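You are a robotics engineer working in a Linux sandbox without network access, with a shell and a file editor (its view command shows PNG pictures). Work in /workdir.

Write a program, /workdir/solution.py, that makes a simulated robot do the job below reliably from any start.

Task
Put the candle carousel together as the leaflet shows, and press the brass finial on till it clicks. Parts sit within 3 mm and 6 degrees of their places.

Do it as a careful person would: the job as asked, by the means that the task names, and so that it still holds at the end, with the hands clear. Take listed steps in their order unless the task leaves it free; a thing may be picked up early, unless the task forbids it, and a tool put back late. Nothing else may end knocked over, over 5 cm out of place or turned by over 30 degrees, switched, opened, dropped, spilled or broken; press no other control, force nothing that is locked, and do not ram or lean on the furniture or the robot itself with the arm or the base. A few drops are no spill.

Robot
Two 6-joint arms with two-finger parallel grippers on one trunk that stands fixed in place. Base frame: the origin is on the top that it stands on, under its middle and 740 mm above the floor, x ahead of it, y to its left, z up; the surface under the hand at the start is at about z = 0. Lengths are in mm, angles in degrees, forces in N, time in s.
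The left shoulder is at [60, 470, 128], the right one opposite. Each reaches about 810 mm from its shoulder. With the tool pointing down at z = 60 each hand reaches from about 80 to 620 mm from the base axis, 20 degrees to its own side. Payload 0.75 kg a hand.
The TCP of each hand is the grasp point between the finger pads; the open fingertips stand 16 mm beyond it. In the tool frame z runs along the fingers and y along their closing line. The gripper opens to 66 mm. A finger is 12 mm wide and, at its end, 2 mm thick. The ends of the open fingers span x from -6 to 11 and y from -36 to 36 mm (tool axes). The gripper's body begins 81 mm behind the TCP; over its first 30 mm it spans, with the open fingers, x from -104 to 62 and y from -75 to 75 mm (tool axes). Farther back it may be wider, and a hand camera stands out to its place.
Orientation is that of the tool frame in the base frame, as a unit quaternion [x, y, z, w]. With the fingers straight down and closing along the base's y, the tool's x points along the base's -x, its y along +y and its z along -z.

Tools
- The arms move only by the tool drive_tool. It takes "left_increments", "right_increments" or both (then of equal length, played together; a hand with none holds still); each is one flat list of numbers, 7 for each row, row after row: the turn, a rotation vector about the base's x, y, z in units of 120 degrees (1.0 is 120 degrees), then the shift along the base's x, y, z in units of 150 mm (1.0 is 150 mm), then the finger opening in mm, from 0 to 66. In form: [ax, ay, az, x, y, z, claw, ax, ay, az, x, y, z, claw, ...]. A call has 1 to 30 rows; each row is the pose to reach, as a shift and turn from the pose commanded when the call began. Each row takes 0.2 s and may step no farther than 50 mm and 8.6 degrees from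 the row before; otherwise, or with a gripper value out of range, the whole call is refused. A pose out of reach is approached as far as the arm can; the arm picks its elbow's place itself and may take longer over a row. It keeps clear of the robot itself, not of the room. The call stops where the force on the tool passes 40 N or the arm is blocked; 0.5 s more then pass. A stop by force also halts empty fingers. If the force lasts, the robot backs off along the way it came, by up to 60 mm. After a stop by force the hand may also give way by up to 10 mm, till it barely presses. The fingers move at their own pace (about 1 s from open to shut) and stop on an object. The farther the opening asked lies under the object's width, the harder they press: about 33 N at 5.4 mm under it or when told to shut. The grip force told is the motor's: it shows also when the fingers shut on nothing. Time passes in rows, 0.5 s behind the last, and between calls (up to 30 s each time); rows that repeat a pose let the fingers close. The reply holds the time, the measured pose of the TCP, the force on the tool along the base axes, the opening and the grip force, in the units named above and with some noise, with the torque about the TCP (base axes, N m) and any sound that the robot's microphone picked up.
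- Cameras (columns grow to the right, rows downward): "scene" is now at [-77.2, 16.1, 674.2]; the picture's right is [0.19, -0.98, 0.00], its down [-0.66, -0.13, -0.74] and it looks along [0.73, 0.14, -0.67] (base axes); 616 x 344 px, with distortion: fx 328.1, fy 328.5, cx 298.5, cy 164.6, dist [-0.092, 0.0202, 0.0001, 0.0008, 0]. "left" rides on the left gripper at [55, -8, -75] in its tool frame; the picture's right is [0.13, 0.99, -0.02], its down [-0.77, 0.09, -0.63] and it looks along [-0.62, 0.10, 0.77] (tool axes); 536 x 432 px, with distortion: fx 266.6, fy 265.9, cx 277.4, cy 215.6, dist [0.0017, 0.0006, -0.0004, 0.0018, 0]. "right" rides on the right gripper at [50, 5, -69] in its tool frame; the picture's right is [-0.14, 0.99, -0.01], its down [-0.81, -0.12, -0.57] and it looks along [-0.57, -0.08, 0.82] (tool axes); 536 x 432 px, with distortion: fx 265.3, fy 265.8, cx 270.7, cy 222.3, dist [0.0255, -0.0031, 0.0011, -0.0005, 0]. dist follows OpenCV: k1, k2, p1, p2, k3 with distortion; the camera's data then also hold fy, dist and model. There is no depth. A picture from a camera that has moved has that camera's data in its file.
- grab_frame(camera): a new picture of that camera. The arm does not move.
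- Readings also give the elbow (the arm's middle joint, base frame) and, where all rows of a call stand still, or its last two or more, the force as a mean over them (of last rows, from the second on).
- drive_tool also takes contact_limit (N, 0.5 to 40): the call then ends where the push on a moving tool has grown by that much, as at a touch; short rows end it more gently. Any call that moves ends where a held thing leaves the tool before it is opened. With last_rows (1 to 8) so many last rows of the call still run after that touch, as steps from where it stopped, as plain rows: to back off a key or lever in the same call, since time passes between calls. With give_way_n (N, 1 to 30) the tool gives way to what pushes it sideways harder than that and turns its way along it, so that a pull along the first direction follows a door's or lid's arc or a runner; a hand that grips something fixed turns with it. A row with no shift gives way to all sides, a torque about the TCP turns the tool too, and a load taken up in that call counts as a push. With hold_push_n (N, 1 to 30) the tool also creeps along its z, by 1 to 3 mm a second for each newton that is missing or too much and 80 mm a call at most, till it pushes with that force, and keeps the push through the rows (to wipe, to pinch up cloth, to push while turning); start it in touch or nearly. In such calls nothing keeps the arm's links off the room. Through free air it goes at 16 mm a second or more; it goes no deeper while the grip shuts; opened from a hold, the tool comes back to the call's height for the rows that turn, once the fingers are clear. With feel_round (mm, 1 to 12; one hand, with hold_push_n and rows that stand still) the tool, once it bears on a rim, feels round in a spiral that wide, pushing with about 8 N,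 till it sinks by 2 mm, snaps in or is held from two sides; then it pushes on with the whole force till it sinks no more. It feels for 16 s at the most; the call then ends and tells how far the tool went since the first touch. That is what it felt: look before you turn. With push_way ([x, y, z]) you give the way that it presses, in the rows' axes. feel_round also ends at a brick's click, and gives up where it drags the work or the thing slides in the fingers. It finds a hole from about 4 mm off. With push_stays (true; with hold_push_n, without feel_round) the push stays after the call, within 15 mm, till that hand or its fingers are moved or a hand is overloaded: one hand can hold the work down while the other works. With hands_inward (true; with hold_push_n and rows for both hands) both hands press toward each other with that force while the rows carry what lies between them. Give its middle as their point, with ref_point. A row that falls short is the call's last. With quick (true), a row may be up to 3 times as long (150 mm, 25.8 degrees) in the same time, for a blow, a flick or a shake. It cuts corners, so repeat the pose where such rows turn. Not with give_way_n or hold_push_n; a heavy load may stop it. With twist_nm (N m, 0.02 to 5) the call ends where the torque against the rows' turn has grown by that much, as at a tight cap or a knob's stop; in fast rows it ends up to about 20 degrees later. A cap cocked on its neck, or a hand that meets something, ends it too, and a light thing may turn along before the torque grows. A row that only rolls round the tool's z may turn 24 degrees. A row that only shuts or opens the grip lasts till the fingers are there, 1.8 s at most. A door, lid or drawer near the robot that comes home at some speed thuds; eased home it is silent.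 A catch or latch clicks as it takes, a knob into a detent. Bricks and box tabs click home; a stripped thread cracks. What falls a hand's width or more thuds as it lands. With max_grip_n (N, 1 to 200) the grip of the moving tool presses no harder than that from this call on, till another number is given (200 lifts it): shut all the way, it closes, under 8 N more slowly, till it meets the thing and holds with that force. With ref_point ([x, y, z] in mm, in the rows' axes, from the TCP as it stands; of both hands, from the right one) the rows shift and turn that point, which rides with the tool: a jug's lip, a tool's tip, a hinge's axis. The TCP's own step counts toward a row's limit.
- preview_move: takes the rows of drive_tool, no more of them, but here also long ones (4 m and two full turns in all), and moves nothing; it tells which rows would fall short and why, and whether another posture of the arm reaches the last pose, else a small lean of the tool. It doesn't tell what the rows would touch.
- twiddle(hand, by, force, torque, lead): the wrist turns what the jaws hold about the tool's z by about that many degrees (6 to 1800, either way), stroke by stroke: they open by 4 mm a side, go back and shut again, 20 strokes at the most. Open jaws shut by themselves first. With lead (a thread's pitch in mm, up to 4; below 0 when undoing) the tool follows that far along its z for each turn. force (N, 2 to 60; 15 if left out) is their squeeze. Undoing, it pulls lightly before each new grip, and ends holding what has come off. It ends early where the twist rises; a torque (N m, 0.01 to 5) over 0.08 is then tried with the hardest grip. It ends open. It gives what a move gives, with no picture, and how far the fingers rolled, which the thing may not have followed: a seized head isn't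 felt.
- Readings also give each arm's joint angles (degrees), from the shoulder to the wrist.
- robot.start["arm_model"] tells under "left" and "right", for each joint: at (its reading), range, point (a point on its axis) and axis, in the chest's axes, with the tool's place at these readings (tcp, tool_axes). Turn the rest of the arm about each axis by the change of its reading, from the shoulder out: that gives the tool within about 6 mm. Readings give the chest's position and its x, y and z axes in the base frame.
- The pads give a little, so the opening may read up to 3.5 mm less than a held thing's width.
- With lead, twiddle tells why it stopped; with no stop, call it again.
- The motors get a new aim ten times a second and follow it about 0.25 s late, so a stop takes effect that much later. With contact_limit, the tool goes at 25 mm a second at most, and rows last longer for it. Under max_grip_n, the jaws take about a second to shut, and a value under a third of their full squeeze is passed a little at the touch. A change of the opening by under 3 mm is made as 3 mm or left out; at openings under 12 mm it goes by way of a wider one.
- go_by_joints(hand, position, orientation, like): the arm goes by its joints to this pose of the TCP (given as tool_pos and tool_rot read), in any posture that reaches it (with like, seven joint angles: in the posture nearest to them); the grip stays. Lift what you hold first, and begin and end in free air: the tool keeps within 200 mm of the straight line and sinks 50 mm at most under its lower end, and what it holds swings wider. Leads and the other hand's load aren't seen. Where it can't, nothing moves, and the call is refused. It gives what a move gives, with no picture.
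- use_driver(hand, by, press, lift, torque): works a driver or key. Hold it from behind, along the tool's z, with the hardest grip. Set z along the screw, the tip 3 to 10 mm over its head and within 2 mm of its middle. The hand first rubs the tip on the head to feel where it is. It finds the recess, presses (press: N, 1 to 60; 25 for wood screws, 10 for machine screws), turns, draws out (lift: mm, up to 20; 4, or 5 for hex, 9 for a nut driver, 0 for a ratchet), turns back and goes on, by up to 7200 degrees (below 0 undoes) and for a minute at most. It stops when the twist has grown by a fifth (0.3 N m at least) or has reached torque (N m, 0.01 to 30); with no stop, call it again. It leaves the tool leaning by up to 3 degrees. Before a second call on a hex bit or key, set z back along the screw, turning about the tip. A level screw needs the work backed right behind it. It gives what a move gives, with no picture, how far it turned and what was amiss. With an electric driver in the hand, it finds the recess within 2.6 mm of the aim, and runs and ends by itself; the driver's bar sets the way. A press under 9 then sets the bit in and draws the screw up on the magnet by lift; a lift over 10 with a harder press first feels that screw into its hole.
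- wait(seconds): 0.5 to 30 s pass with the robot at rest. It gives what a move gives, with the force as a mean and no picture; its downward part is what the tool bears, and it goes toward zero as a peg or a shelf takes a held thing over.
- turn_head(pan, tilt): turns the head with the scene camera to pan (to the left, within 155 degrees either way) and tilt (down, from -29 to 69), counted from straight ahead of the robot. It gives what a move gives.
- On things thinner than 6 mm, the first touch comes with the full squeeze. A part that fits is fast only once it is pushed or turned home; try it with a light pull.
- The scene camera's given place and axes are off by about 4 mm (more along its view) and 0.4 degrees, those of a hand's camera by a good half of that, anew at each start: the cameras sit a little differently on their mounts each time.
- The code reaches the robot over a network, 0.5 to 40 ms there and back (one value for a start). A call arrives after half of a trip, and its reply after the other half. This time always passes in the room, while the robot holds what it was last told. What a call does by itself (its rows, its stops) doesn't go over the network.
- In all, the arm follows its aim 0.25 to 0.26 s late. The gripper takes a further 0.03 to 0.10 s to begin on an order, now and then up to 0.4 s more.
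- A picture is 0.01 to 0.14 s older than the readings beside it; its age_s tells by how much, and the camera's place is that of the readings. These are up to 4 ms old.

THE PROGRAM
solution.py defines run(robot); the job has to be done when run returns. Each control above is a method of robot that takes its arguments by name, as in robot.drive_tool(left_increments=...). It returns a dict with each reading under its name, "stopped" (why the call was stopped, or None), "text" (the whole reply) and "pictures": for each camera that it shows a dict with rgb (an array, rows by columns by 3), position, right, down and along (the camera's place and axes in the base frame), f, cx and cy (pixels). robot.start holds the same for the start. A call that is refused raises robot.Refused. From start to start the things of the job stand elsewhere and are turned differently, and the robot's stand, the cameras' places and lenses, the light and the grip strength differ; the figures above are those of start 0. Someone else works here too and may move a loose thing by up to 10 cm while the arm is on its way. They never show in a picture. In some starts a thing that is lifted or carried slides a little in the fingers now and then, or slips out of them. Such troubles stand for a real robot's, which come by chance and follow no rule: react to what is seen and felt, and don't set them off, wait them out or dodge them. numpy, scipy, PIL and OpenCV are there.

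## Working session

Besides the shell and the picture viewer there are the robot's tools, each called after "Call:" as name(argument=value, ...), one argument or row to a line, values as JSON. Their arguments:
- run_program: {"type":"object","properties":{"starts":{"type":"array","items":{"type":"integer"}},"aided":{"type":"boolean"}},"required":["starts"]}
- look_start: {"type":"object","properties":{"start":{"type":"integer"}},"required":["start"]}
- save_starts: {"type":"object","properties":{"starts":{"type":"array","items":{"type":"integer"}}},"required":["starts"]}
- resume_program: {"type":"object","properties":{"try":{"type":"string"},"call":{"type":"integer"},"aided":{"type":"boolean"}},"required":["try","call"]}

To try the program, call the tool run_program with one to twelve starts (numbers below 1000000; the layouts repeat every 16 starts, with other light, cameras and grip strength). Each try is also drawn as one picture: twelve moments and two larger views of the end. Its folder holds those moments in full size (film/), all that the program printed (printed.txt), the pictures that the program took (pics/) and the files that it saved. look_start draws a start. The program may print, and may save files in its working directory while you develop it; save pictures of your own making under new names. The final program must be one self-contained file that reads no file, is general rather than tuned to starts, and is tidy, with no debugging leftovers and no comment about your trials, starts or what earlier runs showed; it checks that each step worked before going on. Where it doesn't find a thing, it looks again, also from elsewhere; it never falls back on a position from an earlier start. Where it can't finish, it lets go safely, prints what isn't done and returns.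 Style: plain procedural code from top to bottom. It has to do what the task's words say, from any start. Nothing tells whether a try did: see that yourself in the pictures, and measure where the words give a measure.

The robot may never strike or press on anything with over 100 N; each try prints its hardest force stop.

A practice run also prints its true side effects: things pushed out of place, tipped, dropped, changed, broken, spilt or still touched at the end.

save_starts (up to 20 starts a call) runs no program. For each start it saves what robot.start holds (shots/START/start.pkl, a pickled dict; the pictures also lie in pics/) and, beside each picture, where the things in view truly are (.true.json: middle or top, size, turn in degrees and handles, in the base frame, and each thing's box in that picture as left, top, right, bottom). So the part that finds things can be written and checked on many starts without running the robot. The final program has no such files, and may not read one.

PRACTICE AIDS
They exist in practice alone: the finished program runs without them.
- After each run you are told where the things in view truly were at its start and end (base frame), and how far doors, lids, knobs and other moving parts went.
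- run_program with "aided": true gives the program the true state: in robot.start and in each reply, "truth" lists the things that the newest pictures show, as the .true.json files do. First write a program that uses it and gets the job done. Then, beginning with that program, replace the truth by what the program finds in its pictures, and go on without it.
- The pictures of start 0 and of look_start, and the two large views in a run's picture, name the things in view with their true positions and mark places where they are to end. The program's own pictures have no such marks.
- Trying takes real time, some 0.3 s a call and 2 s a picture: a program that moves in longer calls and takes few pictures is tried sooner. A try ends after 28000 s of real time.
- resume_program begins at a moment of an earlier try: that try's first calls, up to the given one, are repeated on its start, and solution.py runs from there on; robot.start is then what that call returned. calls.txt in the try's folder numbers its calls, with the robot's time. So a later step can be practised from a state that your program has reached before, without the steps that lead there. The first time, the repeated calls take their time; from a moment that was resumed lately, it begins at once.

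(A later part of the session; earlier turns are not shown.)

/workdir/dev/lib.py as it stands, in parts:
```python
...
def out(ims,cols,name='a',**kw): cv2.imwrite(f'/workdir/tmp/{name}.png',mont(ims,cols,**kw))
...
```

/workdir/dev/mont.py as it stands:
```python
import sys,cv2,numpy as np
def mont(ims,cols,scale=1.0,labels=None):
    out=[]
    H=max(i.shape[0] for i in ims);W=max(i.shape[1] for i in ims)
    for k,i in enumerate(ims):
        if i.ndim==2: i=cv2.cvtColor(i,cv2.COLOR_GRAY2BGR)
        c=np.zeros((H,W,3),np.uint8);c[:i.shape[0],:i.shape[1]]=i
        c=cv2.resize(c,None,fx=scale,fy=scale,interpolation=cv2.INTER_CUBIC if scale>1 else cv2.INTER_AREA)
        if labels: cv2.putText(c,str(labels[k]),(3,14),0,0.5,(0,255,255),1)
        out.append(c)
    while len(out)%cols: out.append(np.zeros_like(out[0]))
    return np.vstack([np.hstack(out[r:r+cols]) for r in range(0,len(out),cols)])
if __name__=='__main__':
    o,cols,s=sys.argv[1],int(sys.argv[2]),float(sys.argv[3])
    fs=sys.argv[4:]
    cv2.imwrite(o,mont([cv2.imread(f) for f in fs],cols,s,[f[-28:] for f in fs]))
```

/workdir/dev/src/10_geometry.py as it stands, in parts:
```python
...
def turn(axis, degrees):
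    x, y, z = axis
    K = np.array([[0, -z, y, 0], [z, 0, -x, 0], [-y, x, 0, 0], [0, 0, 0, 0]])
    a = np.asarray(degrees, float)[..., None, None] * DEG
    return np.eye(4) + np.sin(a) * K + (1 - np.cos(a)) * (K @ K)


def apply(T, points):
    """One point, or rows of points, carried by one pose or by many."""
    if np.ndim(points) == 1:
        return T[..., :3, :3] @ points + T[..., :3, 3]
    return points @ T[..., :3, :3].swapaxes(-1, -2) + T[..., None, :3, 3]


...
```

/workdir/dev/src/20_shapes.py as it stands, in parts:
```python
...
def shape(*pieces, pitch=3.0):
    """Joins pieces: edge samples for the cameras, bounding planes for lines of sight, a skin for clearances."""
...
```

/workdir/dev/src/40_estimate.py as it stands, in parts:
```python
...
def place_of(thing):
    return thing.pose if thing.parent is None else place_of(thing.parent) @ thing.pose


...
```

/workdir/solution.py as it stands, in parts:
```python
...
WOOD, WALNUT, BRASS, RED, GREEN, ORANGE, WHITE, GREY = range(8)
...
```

```bash
cd /workdir; cat dev/src/50_seeing.py dev/src/60_search.py
```

```text
# ---------------------------------------------------------------- fitting shapes to the edges in pictures

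OPPONENT = np.array([[1 / 3, 1 / 3, 1 / 3], [0.8, -0.8, 0], [0.45, 0.45, -0.9]], np.float32)


def blur(image, sigma):
    return cv2.GaussianBlur(image, (0, 0), sigma)


def read_at(image, pixels, how=cv2.INTER_LINEAR):
    return cv2.remap(image, pixels.astype(np.float32), None, how)


def new_view(world, picture, arm):
    """Keeps a picture, with the place it was taken from as a thing in the filter."""
    view = world.views.pop(0) if len(world.views) == KEPT_VIEWS else new_thing(world, "view")
    world.views.append(view)
    if arm is None:
        put(world, view, world.head, shift(-world.robot.start["pictures"]["scene"]["position"]) @ camera_reading(picture), 1, 0.1)
    else:
        put(world, view, arm.camera, np.eye(4), 0.1, 0.03)
    attach(world, view, world.table)
    view.picture, view.arm, view.colours = picture, arm, {}
    view.robot = np.vstack([carried(a.parent.pose, arm_balls(a, posture(a), carried(a.hand.pose, hand_balls(a, a.gap))))
                            for a in world.arms])
    view.robot = carried(inverse(place_of(view)), view.robot)
    rgb = np.asarray(picture["rgb"], np.float32) / 255
    view.light = blur(rgb ** 2.2, 0.6) @ OPPONENT.T
    tone = blur(rgb, 0.8) @ OPPONENT.T
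    dx, dy = (cv2.Sobel(tone, -1, *way, scale=1 / 8) / (tone[..., :1] + 0.1) for way in ((1, 0), (0, 1)))
    xx, yy, xy = ((a * b).sum(2) for a, b in ((dx, dx), (dy, dy), (dx, dy)))
    view.grain = {0: np.dstack([xx - yy, 2 * xy]) / (xx + yy + 0.02 ** 2)[..., None]}
    return view


def grain(view, sigma):
    """How clearly an edge passes near each pixel, with its normal as a doubled angle."""
    if sigma not in view.grain:
        view.grain[sigma] = blur(view.grain[0], sigma) * np.float32(np.hypot(1, sigma / 2))
    return view.grain[sigma]


def doubled(tangents):
    x, y = np.moveaxis(unit(tangents), -1, 0)
    return np.stack([y * y - x * x, -2 * x * y], -1)


def project(view, points):
    """Pixels of points that are given in the camera's frame."""
    lens, depth = view.picture, np.maximum(points[..., 2], 1e-3)
    k1, k2, p1, p2 = map(float, lens["dist"][:4])
    x, y = np.clip(points[..., 0] / depth, -1.8, 1.8), np.clip(points[..., 1] / depth, -1.4, 1.4)
    r = x * x + y * y
    gain = 1 + r * (k1 + k2 * r) + 2 * (p1 * y + p2 * x)
    return np.stack([lens["f"] * (x * gain + p2 * r) + lens["cx"], lens["fy"] * (y * gain + p1 * r) + lens["cy"]], -1)


def in_picture(view, pixels):
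    return ((pixels > 5) & (pixels < np.array(view.light.shape[1::-1]) - 6)).all(-1)


def hidden(form, eye, points, margin=0.0):
    """Which of the points a shape hides from the eye; all in the shape's frame."""
    rays, centres = points - eye, form.centres - eye
    along, reach = unit(rays) @ centres.T, form.radii + abs(margin)
    i, j = np.nonzero(((centres ** 2).sum(1) - along ** 2 < reach ** 2) & (along - reach < norm(rays, axis=1)[:, None]))
    closing = np.einsum("kpc,kc->kp", form.normals[j], rays[i])
    share = (form.offsets + margin - form.normals @ eye)[j] / np.where(abs(closing) < 1e-9, 1e-9, closing)
    through = np.where(closing < 0, share, 0).max(1, initial=0) < np.where(closing >= 0, share, 1).min(1, initial=1)
    return np.bincount(i[through], minlength=len(points)) > 0


def behind_balls(bulk, points):
    """Which of the points lie behind the balls, as seen from the origin."""
    along = np.clip(unit(points) @ bulk[:, :3].T, 15, norm(points, axis=1)[:, None])
    return (norm(along[..., None] * unit(points)[:, None] - bulk[:, :3], axis=2) < bulk[:, 3] + 0.7).any(1)


def behind_things(world, eye, points, but=()):
    """Which of the points in the room are hidden by known things."""
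    lost = np.zeros(len(points), bool)
    for body in world.bodies:
        if body.known and not any(body is other for other in but):
            back = inverse(place_of(body))
            lost |= hidden(body.shape, apply(back, eye), apply(back, points), 0.7)
    return lost


def outline(form, eye):
    """The edge samples that face the eye or form the silhouette, and which samples do the latter."""
    sight = unit(eye - form.point)
    a, b = (sight * form.first).sum(1), (sight * form.second).sum(1)
    rim = ((a > 0) != (b > 0)) & (form.kind <= CREASE)
    return np.nonzero(rim | ((np.minimum(a, b) > 0.1) & (form.kind > OUTLINE)))[0], rim


def showing(world, view, thing, most=400):
    """The thing's edge samples that should show in a view, about three pixels apart."""
    form, T, camera = thing.shape, place_of(thing), place_of(view)
    M = inverse(camera) @ T
    eye = inverse(M)[:3, 3]
    picks = outline(form, eye)[0]
    pixels = project(view, apply(M, form.point[picks]))
    lengths = norm(project(view, apply(M, form.point[picks] + form.along[picks])) - pixels, axis=1)
    steps = np.minimum(lengths / 3, 1) * in_picture(view, pixels)
    picks = picks[np.diff(np.floor(np.cumsum(steps * min(1, most / (steps.sum() + 1))) + 1e-6), prepend=0) > 0]
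    points = form.point[picks] + 0.15 * (form.first[picks] + form.second[picks])
    if thing.name == "fingers":
        return picks
    return picks[~(hidden(form, eye, points) | behind_balls(view.robot, apply(M, points))
                   | behind_things(world, camera[:3, 3], apply(T, points), [thing]))]


def imaged(view, form, M, picks):
    """Pixels and tangents of edge samples, and how the pixels follow a shift, a turn and growth of the shape."""
    points = form.point[picks]
    pixels = project(view, apply(M, points))
    D = np.stack([project(view, apply(M, points + way * 0.01)) - pixels for way in np.eye(3)], -1) * 100
    J = np.concatenate([D, np.cross(points[:, None], D), D @ points[..., None]], 2)
    return pixels, (D @ form.along[picks, :, None])[..., 0], J


def match_edges(view, form, M, picks, reach):
    """For each sample: how far off the picture's edge lies, how clear it is, and what moves the sample toward it."""
    pixels, tangents, J = imaged(view, form, M, picks)
    along = unit(tangents)
    across = along[:, ::-1] * [1, -1]
    across *= np.sign(np.einsum("ni,nij,nj->n", across, J[..., :3], form.outward[picks]) + 1e-9)[:, None]
    ticks = np.arange(-reach - 1, reach + 1.01, 0.5)
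    spots = pixels[:, None] + across[:, None] * ticks[:, None]
    profile = sum(read_at(view.light, spots + along[:, None] * k, cv2.INTER_CUBIC) for k in (-1.2, 0, 1.2))
    slope = profile[:, 2:] - profile[:, :-2]
    step = norm(slope, axis=2) * np.where((form.kind[picks, None] == HOLE) & (slope[..., 0] < 0), 0.4, 1)
    clarity = np.maximum(0, (read_at(grain(view, 0), spots[:, 2:-2]) * doubled(along)[:, None]).sum(2))
    clarity *= (step[:, 1:-1] >= step[:, :-2]) & (step[:, 1:-1] > step[:, 2:])
    best, rows = (clarity * np.exp(-0.75 * (ticks[2:-2] / reach) ** 2)).argmax(1), np.arange(len(picks))
    a, b, c = (step[rows, best + k] for k in range(3))
    off = ticks[best + 2] + 0.25 * np.clip((a - c) / np.minimum(a - 2 * b + c, -1e-6), -1, 1)
    return off, clarity[rows, best], np.c_[np.einsum("ni,nij->nj", across, J), np.ones(len(picks))]


def nudged(M, d):
    return M @ twist(d[:6]) @ np.diag([1 + d[6]] * 3 + [1])


def rough_fit(world, form, sights, root):
    """Searches the whole range of doubt for the errors that lay the shape on edges."""
    flows = []
    for sight, rows in zip(sights, root):
        picks = some(sight.picks, min(150, len(sight.picks)))
        pixels, tangents, J = imaged(sight.view, form, sight.M, picks)
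        flows.append((sight.view, pixels, doubled(tangents), J @ rows[:7]))
    flow = np.vstack([f[3].reshape(-1, root.shape[2]) for f in flows])
    power, ways = np.linalg.eigh(flow.T @ flow * 2 / len(flow))
    swing, ways = np.sqrt(power[power > 0.1]), ways[:, power > 0.1]
    if swing.max(initial=0) < 1.5:
        return []
    tries = np.vstack([0 * swing, world.random.normal(size=(int(min(4000, 150 * swing.max())), len(swing)))])
    for sigma in (s for s in (6, 6, 3, 3, 3, 1.5, 1.5, 1.5) if s <= max(1.5, swing.max() / 2)):
        errs = tries @ ways.T
        score = sum((read_at(grain(view, sigma), pixels + (J @ errs.T).transpose(2, 0, 1)) * normals).sum((1, 2))
                    for view, pixels, normals, J in flows) * 2 / len(flow) - 0.004 * (errs ** 2).sum(1)
        best = tries[np.argsort(-score)[:20]]
        scatter = world.random.normal(size=(400, len(swing))) * np.minimum(0.5, 0.5 * sigma / swing)
        tries = np.vstack([best, np.repeat(best, 20, 0) + scatter])
    return [ways @ best[0]]


def fine_fit(form, sights, root, z):
    """Draws the shape onto the nearest edges, from the given errors on."""
    for reach in (4, 3, 2, 2):
        found = [match_edges(s.view, form, nudged(s.M, rows @ z), s.picks, reach) for s, rows in zip(sights, root)]
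        J = np.vstack([f[2] @ rows for f, rows in zip(found, root)])
        wanted, clarity = np.hstack([f[0] for f in found]) + J @ z, np.hstack([f[1] for f in found])
        for _ in range(4):
            weight = 2 * clarity / (1 + ((wanted - J @ z) * 4 / reach) ** 2)
            firmness = J.T @ (J * weight[:, None]) + np.eye(len(z))
            z = np.linalg.solve(firmness, J.T @ (weight * wanted))
    hits = clarity * (abs(wanted - J @ z) < 0.9)
    return Record(quality=hits.mean(), count=len(hits), errors=z, firmness=firmness)


def fit(world, thing, views):
    """Lays a thing's shape on the edges in the views. Tells how well it fits; changes nothing."""
    form, T = thing.shape, place_of(thing)
    sights = [Record(view=view, picks=showing(world, view, thing), M=inverse(place_of(view)) @ T) for view in views]
    sights = [sight for sight in sights if len(sight.picks) >= 8]
    if not sights:
        return Record(quality=0.0, count=0)
    H = np.zeros((len(sights), 8, len(world.spread)))
    H[:, :6] = [adjoint(inverse(T)) @ (leverage(world, thing) - leverage(world, sight.view)) for sight in sights]
    H[:, 6, 0] = thing.name not in FIXED_SIZE
    H = H.reshape(-1, len(world.spread))
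    misfit = [*errors(0.8, 0.3), 0.02, 0.3] if thing.name in FURNITURE[1:] else [*errors(0.12, 0.1), 0.003, 0.2]
    S = H @ world.spread @ H.T + np.diag(np.tile(misfit, len(sights)) ** 2)
    root = np.linalg.cholesky(S)
    parts = root.reshape(len(sights), 8, -1)
    starts = [np.zeros(len(S))] + rough_fit(world, form, sights, parts)
    best = max((fine_fit(form, sights, parts, z) for z in starts), key=lambda f: f.quality - 0.002 * f.errors @ f.errors)
    best.gain = np.linalg.solve(root, H @ world.spread).T
    return best


def adopt(world, fitted):
    """Takes a fit into the filter."""
    world.spread -= fitted.gain @ (np.eye(len(fitted.errors)) - inverse(fitted.firmness)) @ fitted.gain.T
    world.spread = (world.spread + world.spread.T) / 2
    correct(world, fitted.gain @ fitted.errors)


# ---------------------------------------------------------------- searching pictures for things

# For each colour: log(red / green), log(green / blue) and log(brightness), then how far each of them varies.
PALETTE = np.array([(-0.5, 0.29, 4.7, 0.22, 0.2, 0.5), (0.65, 0.6, 5.3, 0.2, 0.28, 0.4), (0.95, 0.13, 4.95, 0.35, 0.25, 0.5),
                    (0.27, 0.18, 4.45, 0.15, 0.16, 0.4), (0.04, 0.1, 5.45, 0.1, 0.12, 0.45),
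                    (0.3, 0.8, 4.7, 0.16, 0.27, 0.6), (0.24, 0.4, 5.15, 0.13, 0.17, 0.5), (0, 0, 5, 0.2, 0.2, 0.6)],
                   np.float32)
BENCH = np.array([[150, -640], [820, 640]])
ASPECTS = unit([d for d in product(range(-2, 3), repeat=3) if max(map(abs, d)) == 2] + np.array([0.03, 0.02, 0.01]))


def likeness(view, colour):
    """How well each pixel matches a colour."""
    if colour not in view.colours:
        red, green, blue = np.log(blur(np.asarray(view.picture["rgb"], np.float32), 1) + 8).transpose(2, 0, 1)
        tint = np.dstack([red - green, green - blue, np.maximum(red, green)])
        view.colours[colour] = np.exp(-0.5 * (((tint - PALETTE[colour, :3]) / PALETTE[colour, 3:]) ** 2).sum(2))
    return view.colours[colour]


def aspects(form):
    """For each side from which a shape may be seen: some edge samples and some points of its surface."""
    if form.aspects is None:
        edges, spots, skin = [], [], some(np.arange(len(form.skin)), 150)
        for eye in form.middle + ASPECTS * (250 + 2 * form.radius):
            picks, rim = outline(form, eye)
            weight = np.cumsum(norm(form.along[picks], axis=1) * (1 + rim[picks]))
            picks = picks[np.searchsorted(weight, np.linspace(0, weight[-1], 100, endpoint=False))]
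            lifted = form.point[picks] + 0.15 * (form.first[picks] + form.second[picks])
            edges.append(some(picks[~hidden(form, eye, lifted)], 40))
            spots.append(some(skin[~hidden(form, eye, form.skin[skin], -0.3)], 16))
        form.aspects = np.array(edges), np.array(spots)
    return form.aspects


def find_table_edges(world, view):
    """The table's far edge and its two ends, as frames whose x axis points off the table."""
    M, middle = inverse(place_of(view)) @ place_of(world.table), middle_of(named(world, "base")[0]) * [1, 1, 0]
    for side, span in ((0, (-520, 520)), (90, (-150, 300)), (-90, (-300, 150))):
        lines = (shift(middle) @ turn(Z, side + np.arange(-8, 8, 0.4))[:, None]
                 @ shift(np.outer(np.arange(*((380, 800) if side else (150, 450)), 3), X))).reshape(-1, 4, 4)
        score = 0
        for x in (-8, 8):
            pixels = project(view, apply(M @ lines, X * x + np.outer(np.linspace(*span, 50), Y)))
            score += (read_at(grain(view, 1.5), pixels) * doubled(np.gradient(pixels, axis=1))).sum((1, 2))
        world.table_edges.append(lines[score.argmax()])


def room_on_table(world, points):
    """How far points are from the table's edges."""
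    return np.min([points[..., 0] - BENCH[0, 0]] + [-apply(inverse(edge), points)[..., 0] for edge in world.table_edges], 0)


def clear_of(view, bulk):
    """A mask of the pixels that the balls leave uncovered."""
    mask, bulk = np.ones(view.light.shape[:2], np.float32), bulk[bulk[:, 2] > bulk[:, 3] + 8]
    for pixel, radius in zip(project(view, bulk[:, :3]).round(), view.picture["f"] * bulk[:, 3] / bulk[:, 2]):
        cv2.circle(mask, (int(pixel[0]), int(pixel[1])), int(radius + 0.7), 0, -1)
    return mask


def unexplained(world, view):
    """What is left of a view without the robot, the known parts and the known edges."""
    back = inverse(place_of(view))
    free = clear_of(view, np.vstack([view.robot] + [carried(back @ place_of(part), np.insert(part.shape.skin, 3, 1.7, 1))
                                                    for part in world.parts if part.known]))
    novel = cv2.erode(free, np.ones((3, 3)))
    for body in world.bodies:
        if body.known and body.name in FURNITURE:
            pixels, tangents, _ = imaged(view, body.shape, back @ place_of(body), showing(world, view, body, 2000))
            ends = (pixels[:, None] + unit(tangents)[:, None] * [[-2], [2]]) * 16
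            cv2.polylines(novel, list(ends.round().astype(np.int32)), False, 0.2, 3, cv2.LINE_8, 4)
    for edge in world.table_edges:
        band = apply(back @ place_of(world.table) @ edge @ shift(np.outer(range(-700, 700, 50), Y)),
                     np.array([(-14, 0, 0), (14, 0, 0), (14, 50, 0), (-14, 50, 0)]))
        for piece in band[band[..., 2].min(1) > 40]:
            cv2.fillConvexPoly(novel, project(view, piece).round().astype(np.int32), 0)
    return Record(view=view, back=back, open=clear_of(view, view.robot), free=free, grain={0: grain(view, 0) * novel[..., None]})


def resemblance(form, poses, leftovers, sigma):
    """How much the views look as if the shape stood at each of the poses."""
    edges, spots = aspects(form)
    total, weights = np.zeros(len(poses)), np.zeros(len(poses))
    for left in leftovers:
        M = left.back @ poses
        middles = apply(M, form.middle)
        seen = np.nonzero(in_picture(left.view, project(left.view, middles)))[0]
        if len(seen):
            M, middles = M[seen], middles[seen]
            side = (np.einsum("ni,nij->nj", middles, M[:, :3, :3]) @ ASPECTS.T).argmin(1)
            pixels, onward, inside = (project(left.view, apply(M, points).astype(np.float32)) for points in (
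                form.point[edges][side], (form.point + form.along)[edges][side], form.skin[spots][side]))
            edged = (read_at(grain(left, sigma), pixels) * doubled(onward - pixels)).sum(2)
            edged = np.tanh(2 * edged).reshape(len(seen), 8, -1).mean(2)
            painted = sum(read_at(likeness(left.view, colour), inside) * (form.paint[spots][side] == colour)
                          for colour in set(form.paint))
            painted = (painted * read_at(left.free, inside)).mean(1)
            weight = np.minimum(1, form.radius * 12 / norm(middles, axis=1))
            total[seen] += weight * (edged.mean(1) - 0.3 * edged.std(1) + 0.1) * (painted + 0.05)
            weights[seen] += weight * read_at(left.open, inside).mean(1) ** 2
    return total / (weights + 0.5)


def relief(world):
    """The height of the trays and the base over the table, on a 4 mm grid."""
    heights = np.zeros(np.ptp(BENCH, axis=0)[::-1] // 4 + 1, np.float32)
    for body in world.bodies:
        if body.known and body.name in ("base", "pillar tray", "vane tray"):
            points = apply(inverse(place_of(world.table)) @ place_of(body), body.shape.skin)
            cells = (np.clip(points[:, :2], *BENCH) - BENCH[0]) // 4
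            np.maximum.at(heights, tuple(cells.T[::-1].astype(int)), points[:, 2])
    return heights


def guesses(world, name, leftovers):
    """Poses worth a closer look: in the part's seats, and at rest wherever there is something of its colour."""
    form, random, table = world.shapes[name], world.random, place_of(world.table)
    turns = RESTS[name] @ shift(-form.skin[form.paint == form.paint.min()].mean(0))
    lying = random.integers(len(turns), size=(300, 300))
    spots, heights = random.uniform(*BENCH, (300, 300, 2)), relief(world) * (name not in FURNITURE)
    levels = read_at(heights, (spots - BENCH[0]) / 4) - apply(turns, form.corners)[..., 2].min(1)[lying]
    total, weights = 0, 0.5
    for left in leftovers:
        pixels = project(left.view, apply(left.back @ table, np.dstack([spots, levels])).astype(np.float32))
        busy = 0.05 + blur(norm(left.grain[0], axis=2), 4) if name not in FURNITURE else 1
        total += read_at(blur(likeness(left.view, form.paint.min()) * left.free, 2) * busy, pixels)
        weights += read_at(left.free, pixels)
    odds = (total / weights).astype(float).ravel() ** 3 + 1e-12
    odds *= spots[..., 1].ravel() * {"vane tray": 1, "pillar tray": -1}.get(name, 0) >= 0
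    odds *= room_on_table(world, np.dstack([spots, levels])).ravel() > 0
    picks = random.choice(len(odds), 8000, p=odds / odds.sum())
    yaws = random.uniform(-1, 1, len(picks)) * (45 if name in FURNITURE else 180)
    leans = random.normal(size=(len(picks), 6)) * errors(0, 30) * random.random((len(picks), 1)) ** 2
    poses = (shift(np.insert(spots.reshape(-1, 2)[picks], 2, 0, 1)) @ turn(Z, yaws)
             @ twist(leans * (name not in FURNITURE)) @ turns[lying.ravel()[picks]])
    points = apply(poses, np.vstack([some(form.corners, 60), some(form.skin, 20)]))
    poses[:, 2, 3] += (read_at(heights, (points[..., :2] - BENCH[0]) / 4 - 0.5) - points[..., 2]).max(1)
    seated = [place_of(seat.carrier) @ seat.pose @ turn(Z, range(0, 360, 6))
              for seat in seats(world, name, RACKS) + seats(world, name, HOMES)]
    return np.vstack([table @ poses, *seated])


def best_guesses(world, name, views, count):
    """The most promising poses for a kind of thing, each improved by trial and error, the best first."""
    form = world.shapes[name]
    leftovers = [unexplained(world, view) for view in views]
    poses = guesses(world, name, leftovers)
    scores, middles, kept = resemblance(form, poses, leftovers, 3), apply(poses, form.middle), []
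    for _ in range(count):
        kept.append(scores.argmax())
        scores[norm(middles - middles[kept[-1]], axis=1) < form.radius / 2] *= 0.85
        scores[kept[-1]] = -1
    poses = poses[kept] @ shift(form.middle)
    free = np.array([2, 2, 0, 0, 0, 0.7] if name in FURNITURE else [0.8, 0.8, 0.4, 1.2, 1.2, 1.5])
    for sigma, step in ((3, 12), (3, 8), (3, 6), (3, 4), (1.5, 4), (1.5, 2), (1.5, 2), (1.5, 1), (0, 1), (0, 0.5)):
        moves = world.random.normal(size=(30, count, 6)) * free * errors(step, step) * np.linspace(0, 1.3, 30)[:, None, None]
        tries = shift(poses[:, :3, 3]) @ twist(moves) @ shift(-poses[:, :3, 3]) @ poses
        scores = resemblance(form, tries.reshape(-1, 4, 4) @ shift(-form.middle), leftovers, sigma).reshape(30, count)
        poses, scores = tries[scores.argmax(0), np.arange(count)], scores.max(0)
    order = np.argsort(-scores)
    return poses[order] @ shift(-form.middle), scores[order]


def overlaps(world, thing):
    """Whether a part would sit inside something else."""
    points = apply(place_of(thing), some(thing.shape.skin, 60))
    depths = [outside(other.shape, apply(inverse(place_of(other)), points)) + (3 if other.name in FURNITURE else -1)
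              for other in world.bodies if other.known and other is not thing
              and norm(middle_of(other) - middle_of(thing)) < other.shape.radius + thing.shape.radius]
    return thing.name not in FURNITURE and any(np.mean(depth < 0) > 0.25 for depth in depths)


def try_at(world, thing, pose, views):
    """Fits a thing of unknown place near a pose, in the views that show most of it."""
    put(world, thing, world.table, inverse(place_of(world.table)) @ pose)
    loosen(world, thing, *(((12, 12, 0), (0, 0, 2)) if thing.name in FURNITURE else (3, 6)))
    if overlaps(world, thing):
        return Record(quality=0.0, count=0)
    return fit(world, thing, sorted(views, key=lambda view: -len(showing(world, view, thing)))[:4])


def find(world, name, views, least):
    """Searches the views for the things of that name whose places aren't known; they must fit at least so well."""
    missing = [body for body in named(world, name) if not body.known]
    if missing:
        poses, scores = best_guesses(world, name, views, 16 + 3 * len(missing))
        poses = poses[scores > max(0.08, scores[0] / 2)]
        fits = [try_at(world, missing[0], pose, views) for pose in poses]
        merits = np.array([f.quality * f.count / (f.count + 10) + (min(score, 0.3) - 0.25) / 2 for f, score in zip(fits, scores)])
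        for i in np.argsort(-merits):
            if missing and merits[i] > least:
                fitted = try_at(world, missing[0], poses[i], views)
                if fitted.quality > 0.9 * fits[i].quality:
                    note("find", name, middle_of(missing[0]).round(), scores[i], fitted.quality, fitted.count, merits[i])  # DEV
                    adopt(world, fitted)
                    if not overlaps(world, missing[0]):
                        missing.pop(0).known = True
    return not missing


def find_parts(world, views, demands):
    """Searches for all missing parts, in rounds, so that the clearest ones are taken first."""
    for least in demands:
        for name in ("spindle", "cross", "hub", "toadstool", "tree", "candle", "pillar", "vane", "finial"):
            find(world, name, views, least + (0.1 if name == "vane" else 0))
    return all(part.known for part in world.parts)
```

```bash
cd /workdir; cat dev/lib.py dev/exp.py dev/anchor.py; cat tmp/t_find.py; ls tmp | head -100; ls runs
```

```text
# dev: load the program's sources + helpers
import sys,glob,pickle,json,time,os,copy
os.environ.setdefault('OMP_NUM_THREADS','1'); os.environ.setdefault('OPENBLAS_NUM_THREADS','1')
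sys.path.insert(0,'/workdir/dev')
for f in sorted(glob.glob('/workdir/dev/src/*.py')): exec(compile(open(f).read(),f,'exec'))
from mont import mont
np.set_printoptions(precision=2,suppress=True,linewidth=170); cv2.setNumThreads(1)
SC=np.array([0.9702, 1.0955, 1.0056, 1.0739, 1.0433, 1.0585, 1.0462, 1.0195, 0.9737, 1.0246, 0.9927, 1.0282, 1.0179, 0.9927, 1.023, 0.9702])*.9535
def survey_log(s): return pickle.load(open(glob.glob(f'/workdir/runs/00[78]_start{s}/log.pkl')[0],'rb'))
TN={'carousel base':'base','spindle turntable':'spindle','toadstool':'toadstool','little fir tree':'tree','turned pillar':'pillar','little candle':'candle','top cross':'cross','vane hub':'hub','carousel vane':'vane'}
def truth(s):
    out=[]
    for f in glob.glob(f'/workdir/shots/{s}/pics/*.true.json')+glob.glob(f'/workdir/shots/{s+16}/pics/*.true.json'):
        for t in json.load(open(f))['things']:
            t['name']=TN.get(t['name'],t['name'])
            if not any(o['name']==t['name'] and norm(np.array(o['centre'])-t['centre'])<3 for o in out): out.append(t)
    return out
def draw(world,view,things=None,k=1.0,crop=None,size=300,dots=True):
    im=np.ascontiguousarray(view.picture['rgb'][...,::-1]); H,W=im.shape[:2]; mid=np.array([W/2,H/2]); out=(int(W*k),int(H*k))
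    if crop is not None:
        Q=apply(inverse(place_of(view)),np.array(crop[0],float)); mid=project(view,Q); k=size/(2*crop[1]*view.picture['f']/max(Q[2],30)); out=(size,size)
    if view.arm is not None: k=-k
    A=np.array([[k,0,out[0]/2-k*mid[0]],[0,k,out[1]/2-k*mid[1]]]); im=cv2.warpAffine(im,A,out,flags=cv2.INTER_CUBIC)
    im=np.clip(im*(235/max(np.percentile(im,99),60)),0,255).astype(np.uint8)
    for t in (things or [b for b in world.bodies if b.known]) if dots else ():
        uv=project(view,apply(inverse(place_of(view))@place_of(t),t.shape.point[showing(world,view,t)]))
        for p in uv: cv2.circle(im,tuple(((A@np.r_[p,1])*16).round().astype(int).tolist()),10,(255,0,0) if t.name[-4:] in('tray','flet') else (0,255,0),-1,cv2.LINE_AA,4)
    return im
def out(ims,cols,name='a',**kw): cv2.imwrite(f'/workdir/tmp/{name}.png',mont(ims,cols,**kw))
NOTES=[]
def note(*a): NOTES.append(a)
def fmt(a): return ' '.join(f'{x:.2f}' if isinstance(x,(float,np.floating)) else str(x) for x in a)
def replay(s,parts=True):
    d=survey_log(s); w=new_world(Record(start=d['start']))
    for i in (0,8,9,15,16,3,4,5,6,7,11,12,13,14):
        e=d['log'][i]; take_readings(w,e[3]); arm={'left':w.arms[0],'right':w.arms[1]}.get(e[1]); v=new_view(w,e[2],arm)
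        if i==0:
            for n in FURNITURE: find(w,n,[v],.25)
            find_table_edges(w,v)
        else:
            for t in [arm.fingers]+w.bodies[:3]:
                f=fit(w,t,[v]); note('fit',i,t.name,f.quality,f.count)
                if f.quality>.42 and f.count>60: adopt(w,f)
    if parts:
        find_parts(w,w.views,(.55,.5,.45,.42))
    return w
# experiment layer with hard-coded calibration
import pickle
np.set_printoptions(precision=2,suppress=True,linewidth=200)
PLAY=np.array([.2,1.15,.42,.2,.22,.2])
LOGF=open('log.txt','w'); LOG=[]
def P(*a): print(*a,file=LOGF,flush=True)
W=Record()
def setup(robot):
    W.robot=robot; z=round(robot.start['left_tool_pos'][0]); W.s=s=STARTX[z]; W.sc=SCS[s]; W.arms=[]
    for h in SHOULDERS:
        sg=np.array([1,1,1,1,1,1.]) if h=='right' else np.array([-1,1,1,-1,1,-1.])
        W.arms.append(Record(name=h,sg=sg,off=np.array(OFFS[s,h])*sg,M=np.array(MOUNT[s,h]),side=np.zeros(6),claw=66,q=None))
    read(robot.start)
    for a in W.arms: a.aim=a.q.copy()
    return W.arms
def read(r):
    W.r=r
    for a in W.arms:
        h=a.name; T=shift(r[h+'_tool_pos']); T[:3,:3]=Rotation.from_quat(r[h+'_tool_rot']).as_matrix()
        q=np.delete(r[h+'_joint angles'],2)*a.sg; a.q=solve(a,T,np.sign(q[4]) or 1) if abs(q[4])>8 else q; a.gap=r[h+'_finger_gap']; a.F=np.array(r.get(h+'_mean force',r[h+'_contact_force']))
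    ex=[l for l in r['text'].split('\n') if not l.startswith(('left_','right_','chest','head','t:')) and 'allow a turn' not in l and not l.startswith('stop')]
    if ex or r.get('stopped'): P('   !!',r.get('stopped'),ex)
def tool(a): return frames(a,a.q+a.off)[-1]
def goq(a,q):
    q0=a.q; aim=q-a.off; T=frames(a,aim)[-1]; t0=W.r['t']
    read(W.robot.go_by_joints(hand=a.name,position=T[:3,3].tolist(),orientation=Rotation.from_matrix(T[:3,:3]).as_quat().tolist(),like=np.insert(aim*a.sg,2,0).tolist()))
    a.aim=aim; a.side=np.sign(a.q-q0); LOG.append(('go',a.name,None,slim(W.r),dict(q0=q0,aim=aim,q=a.q,dt=W.r['t']-t0)))
def best(a,T):
    c=[solve(a,T,b) for b in (1,-1)]; c=[q for q in c if leeway(q)>0]
    return min(c,key=lambda q:abs(q[3])+.3*abs(q[5])) if c else None
def go(a,T):
    q=best(a,T)
    if q is None: P('unreach',T[:3,3],solve(a,T)); return False
    try: goq(a,q)
    except W.robot.Refused as e: P('refused',e); return False
    return True
def slim(r): return {k:v for k,v in r.items() if k not in('pictures','text')}
def play(a,aims,**kw):
    T0=frames(a,a.aim)[-1]; rows=[]
    for T in frames(a,aims)[:,-1]: rows+=[*(Rotation.from_matrix(T[:3,:3]@T0[:3,:3].T).as_rotvec()/DEG/120),*((T[:3,3]-T0[:3,3])/150),a.claw]
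    q0,aim0=a.q,a.aim; read(W.robot.drive_tool(**{a.name+'_increments':[float(v) for v in rows]},**kw)); a.aim=aims[-1]
    LOG.append(('play',a.name,None,slim(W.r),dict(q0=q0,aim0=aim0,aim=a.aim,q=a.q)))
def glide(a,goal,step=4,tag=''):
    T=tool(a); d=untwist(inverse(T)@goal); n=int(min(26,max(norm(d[:3])/step,norm(d[3:])/DEG/3)))+1
    Q=solve(a,np.array([T@twist(d*i/n) for i in range(n+1)]),np.sign(a.q[4]))-a.off
    aims=[]; side=a.side; q0=a.q; aim0=a.aim
    for i in range(1,n+1):
        dq=Q[i]-Q[i-1]; side=np.where(abs(dq)*n>.03,np.sign(dq),side)
        if i==1: aims.append(a.aim+PLAY*(side-a.side)*.8)
        aims.append(a.aim+Q[i]-Q[0]+PLAY*(side-a.side))
    play(a,np.array(aims+[aims[-1]])); a.side=side
    e=untwist(inverse(goal)@tool(a)); P(' ',tag,a.name,'err',tool(a)[:3,3]-goal[:3,3],e[3:]/DEG,'F',a.F,'gap',a.gap)
    return tool(a)[:3,3]-goal[:3,3]
def settle(a,goal,n=4,tol=.7):
    for i in range(n):
        if norm(glide(a,goal,tag='settle')*[1,1,.5])<tol: break
def claw(a,w,**kw):
    a.claw=w; play(a,np.array([a.aim]*3),**kw); P('  claw',w,a.gap,W.r[a.name+'_gripper_force'])
def shot(a,name,**info):
    r=W.robot.grab_frame(camera=a.name); c=r['pictures'][a.name]; c['W']=tool(a)@a.M; c['tools']={b.name:tool(b) for b in W.arms}; c['truth']=r.get('truth'); c.update(info)
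    LOG.append((name,a.name,c,slim(W.r),None)); return c
def look(a,pos,target,minz=40):
    al=unit(np.array(target)-pos); r=unit(np.cross(al,Z+1e-3*X)); C=shift(pos); C[:3,:3]=np.array([r,np.cross(al,r),al]).T; B=None
    for roll in range(0,360,10):
        T=C@turn(Z,roll)@inverse(a.M); q=best(a,T)
        if q is None or apply(T,[[0,36,16],[0,-36,16],[-115,30,-98],[-115,-30,-98],[62,75,-81],[62,-75,-81],[0,0,-200]])[:,2].min()<minz: continue
        sc=min(leeway(q),15)-abs(q[3])*.1-abs(q[5])*.02-T[2,2]*20
        if B is None or sc>B[0]: B=(sc,T)
    if B is None: P('no view',pos,target); return False
    return go(a,B[1])
def save(): pickle.dump(LOG,open('log.pkl','wb'))
# truth-anchored camera poses for all survey views -> tmp/anch.pkl
from lib import *
HT=dict(base=44,spindle=152,toadstool=53,tree=70,pillar=129,candle=71,cross=8,hub=16)
def anchored(s):
    d=survey_log(s); w=new_world(Record(start=d['start'])); tr=truth(s); tb=[t for t in tr if t['name']=='base'][0]; z0=tb['foot_top_z'][0]
    correct(w,np.r_[SC[s]-1,np.zeros(6*SLOTS)]); w.spread[0,0]=.0005**2; put(w,w.table,None,shift(Z*z0))
    for t in tr:
        if t['name'] in HT:
            b=[b for b in named(w,t['name']) if not b.known]
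            if not b or abs(t['foot_top_z'][1]-t['foot_top_z'][0]-HT[t['name']]*SC[s])>3: continue
            b=b[0]; b.known=True; put(w,b,w.table,shift(np.array(t['centre'])-[0,0,z0+HT[b.name]/2*SC[s]])@turn(Z,t['yaw']+(45 if b.name=='cross' else 0)),.1,(.2,.2,1))
    for i in (0,8,9,15,16,3,4,5,6,7,11,12,13,14):
        e=d['log'][i]; take_readings(w,e[3]); arm={'left':w.arms[0],'right':w.arms[1]}.get(e[1]); v=new_view(w,e[2],arm); v.i=i
        for t in ([arm.fingers] if arm else [])+[b for b in w.bodies if b.known]:
            f=fit(w,t,[v])
            if f.quality>.5: adopt(w,f)
    return w
if __name__=='__main__':
    O=[]
    for s in range(16):
        if s==5: continue
        w=anchored(s)
        for v in w.views:
            c=dict(v.picture); J=adjoint(inverse(place_of(v)))@leverage(w,v); S=J@w.spread@J.T
            for p in w.parts: p.k,p.known=p.known,False
            c.update(W=place_of(v),s=s,i=v.i,S=S,mask=unexplained(w,v).free<.5); O.append(c)
            for p in w.parts: p.known=p.k
        tr=truth(s); P=np.array([t['centre'] for t in tr if t['name']=='pillar']); 
        print(s,round(w.size/SC[s],4),*[np.r_[a.offsets,untwist(a.parent.pose)[:3]].round(1) for a in w.arms],(norm(np.diff(P,axis=0),axis=1)/SC[s]).round(1))
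    pickle.dump(O,open('/workdir/tmp/anch.pkl','wb'))
import sys; sys.path.insert(0,'dev')
from lib import *
from multiprocessing import Pool
def job(s):
    NOTES.clear(); t1=time.time(); w=replay(s); tr=truth(s)
    err=[(t['name'][:3],round(min([norm(apply(place_of(b),(b.shape.corners.max(0)+b.shape.corners.min(0))/2)-t['centre']) for b in named(w,t['name']) if b.known]+[999]))) for t in tr if t['name'] in SHAPES]
    o=f'{s} {w.size/SC[s]:.3f} {time.time()-t1:.0f}s miss {[b.name for b in w.bodies if not b.known]} med {np.median([e[1] for e in err])} bad {[e for e in err if e[1]>20][:4]} '+' '.join(f'{n[1][:2]}{n[6]*100:.0f}' for n in NOTES if n[0]=='find' and n[6]<.5)
    im=draw(w,w.views[0],[p for p in w.parts if p.known],2)[190:450,200:1000]
    for v in w.views: v.colours={}; v.grain={0:v.grain[0]}
    pickle.dump(w,open(f'tmp/world{s}.pkl','wb'))
    return o,im
R=Pool(2).map(job,[s for s in range(16) if s!=5],1)
for r in R: print(r[0])
out([r[1] for r in R if 'miss []' not in r[0]],2,scale=.9)
a.png
anch.pkl
armm.pkl
b.png
base.pkl
base2.pkl
c.png
col.npy
e1.py
m_candle.pkl
m_cross.pkl
m_finial.pkl
m_hub.pkl
m_left.pkl
m_pillar.pkl
m_right.pkl
m_spindle.pkl
m_stand.pkl
m_toad.pkl
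m_tree.pkl
m_vane.pkl
t_find.py
v.py
views.pkl
world0.pkl
world1.pkl
world10.pkl
world11.pkl
world12.pkl
world13.pkl
world14.pkl
world15.pkl
world2.pkl
world3.pkl
world4.pkl
world5.pkl
world6.pkl
world7.pkl
world8.pkl
world9.pkl
002_start1
003_start0
004_start0
005_start0
007_start1
007_start2
007_start3
007_start4
007_start5
007_start6
007_start7
007_start8
008_start0
008_start10
008_start11
008_start12
008_start13
008_start14
008_start15
008_start9
009_start0
009_start14
009_start15
010_start0
010_start14
011_start0
012_start0
013_start0
014_start0
015_start0
```

View /workdir/start0/pics/000_scene.png

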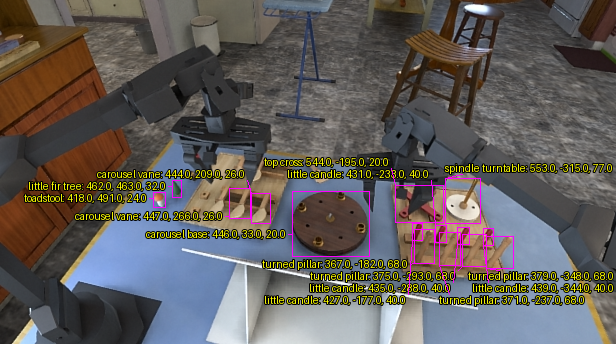

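```bash
cd /workdir; cat dev/mont.py dev/plot.py; cat >> dev/lib.py <<'EOF'
COL={GREEN:(60,160,60),ORANGE:(0,140,255),RED:(50,50,200),WALNUT:(50,60,90),WHITE:(235,235,235),BRASS:(30,170,200),WOOD:(120,170,210),GREY:(128,128,128)}
def load(s):
    return pickle.load(open(f'/workdir/tmp/world{s}.pkl','rb'))
def ortho(w,az=0,el=90,mid=(480,0,0),k=.6,size=(700,330),bulk=None,only=None):
    im=np.full((size[1],size[0],3),(200,170,150),np.uint8); R=(turn(Z,az)@turn(Y,el))[:3,:3]  # x=view dir
    P=[];C=[];Rr=[]
    for b in w.bodies:
        if b.known and (only is None or b.name in only):
            p=apply(place_of(b),b.shape.skin); c=np.array([COL[i] for i in b.shape.paint])*(0.75 if 'tray' in b.name else 1)*(0.8+0.2*np.sin(p[:,2:]/6)); P.append(p);C.append(c);Rr.append(np.full(len(p),6 if b.name=='leaflet' else 2.4 if 'tray' in b.name else 1.3))
    if bulk is not None: P.append(bulk[:,:3]);C.append(np.full((len(bulk),3),60)+np.random.default_rng(0).integers(0,50,(len(bulk),1)));Rr.append(bulk[:,3])
    P=(np.vstack(P)-mid)@R;C=np.vstack(C);Rr=np.hstack(Rr)
    for i in np.argsort(-P[:,0]): cv2.circle(im,(int((size[0]/2-k*P[i,1])*16),int((size[1]/2-k*P[i,2])*16)),int(Rr[i]*k*16),C[i].tolist(),-1,cv2.LINE_AA,4)
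    return im
EOF
cat > tmp/t.py <<'EOF'
import sys; sys.path.insert(0,'dev')
from lib import *
ims=[]
for s in range(16):
    if s==5: continue
    w=load(s); im=ortho(w,k=.55,size=(640,260),mid=(500,0,0)); cv2.putText(im,str(s),(5,20),0,.6,(0,0,0),2); ims.append(im)
out(ims,3)
EOF
python3 tmp/t.py
```

```text
import sys,cv2,numpy as np
def mont(ims,cols,scale=1.0,labels=None):
    out=[]
    H=max(i.shape[0] for i in ims);W=max(i.shape[1] for i in ims)
    for k,i in enumerate(ims):
        if i.ndim==2: i=cv2.cvtColor(i,cv2.COLOR_GRAY2BGR)
        c=np.zeros((H,W,3),np.uint8);c[:i.shape[0],:i.shape[1]]=i
        c=cv2.resize(c,None,fx=scale,fy=scale,interpolation=cv2.INTER_CUBIC if scale>1 else cv2.INTER_AREA)
        if labels: cv2.putText(c,str(labels[k]),(3,14),0,0.5,(0,255,255),1)
        out.append(c)
    while len(out)%cols: out.append(np.zeros_like(out[0]))
    return np.vstack([np.hstack(out[r:r+cols]) for r in range(0,len(out),cols)])
if __name__=='__main__':
    o,cols,s=sys.argv[1],int(sys.argv[2]),float(sys.argv[3])
    fs=sys.argv[4:]
    cv2.imwrite(o,mont([cv2.imread(f) for f in fs],cols,s,[f[-28:] for f in fs]))
import cv2,numpy as np
def plot(series,w=400,h=220,title='',yr=None):
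    im=np.full((h,w,3),255,np.uint8); cols=[(0,0,0),(0,0,255),(255,0,0),(0,150,0),(200,0,200),(0,150,200)]
    xs=np.concatenate([s[0] for s in series]); ys=np.concatenate([s[1] for s in series]); x0,x1=xs.min(),xs.max()+1e-9; y0,y1=yr or (ys.min(),ys.max()+1e-9)
    f=lambda x,y:(int(35+(x-x0)/(x1-x0)*(w-45)),int(h-15-(y-y0)/(y1-y0)*(h-30)))
    for y in np.linspace(y0,y1,5): cv2.line(im,f(x0,y),f(x1,y),(220,220,220)); cv2.putText(im,'%.1f'%y,(0,f(x0,y)[1]),0,.35,(0,0,0))
    for x in np.linspace(x0,x1,5)[:-1]: cv2.putText(im,'%.1f'%x,(f(x,y0)[0],h-2),0,.35,(0,0,0))
    for k,s in enumerate(series):
        P=[f(x,y) for x,y in zip(s[0],s[1])]
        for p in P: cv2.circle(im,p,2,cols[k%6],-1)
        if len(s)<3: cv2.polylines(im,[np.array(P)],False,cols[k%6])
    cv2.putText(im,title,(60,11),0,.4,(0,0,0)); return im
```

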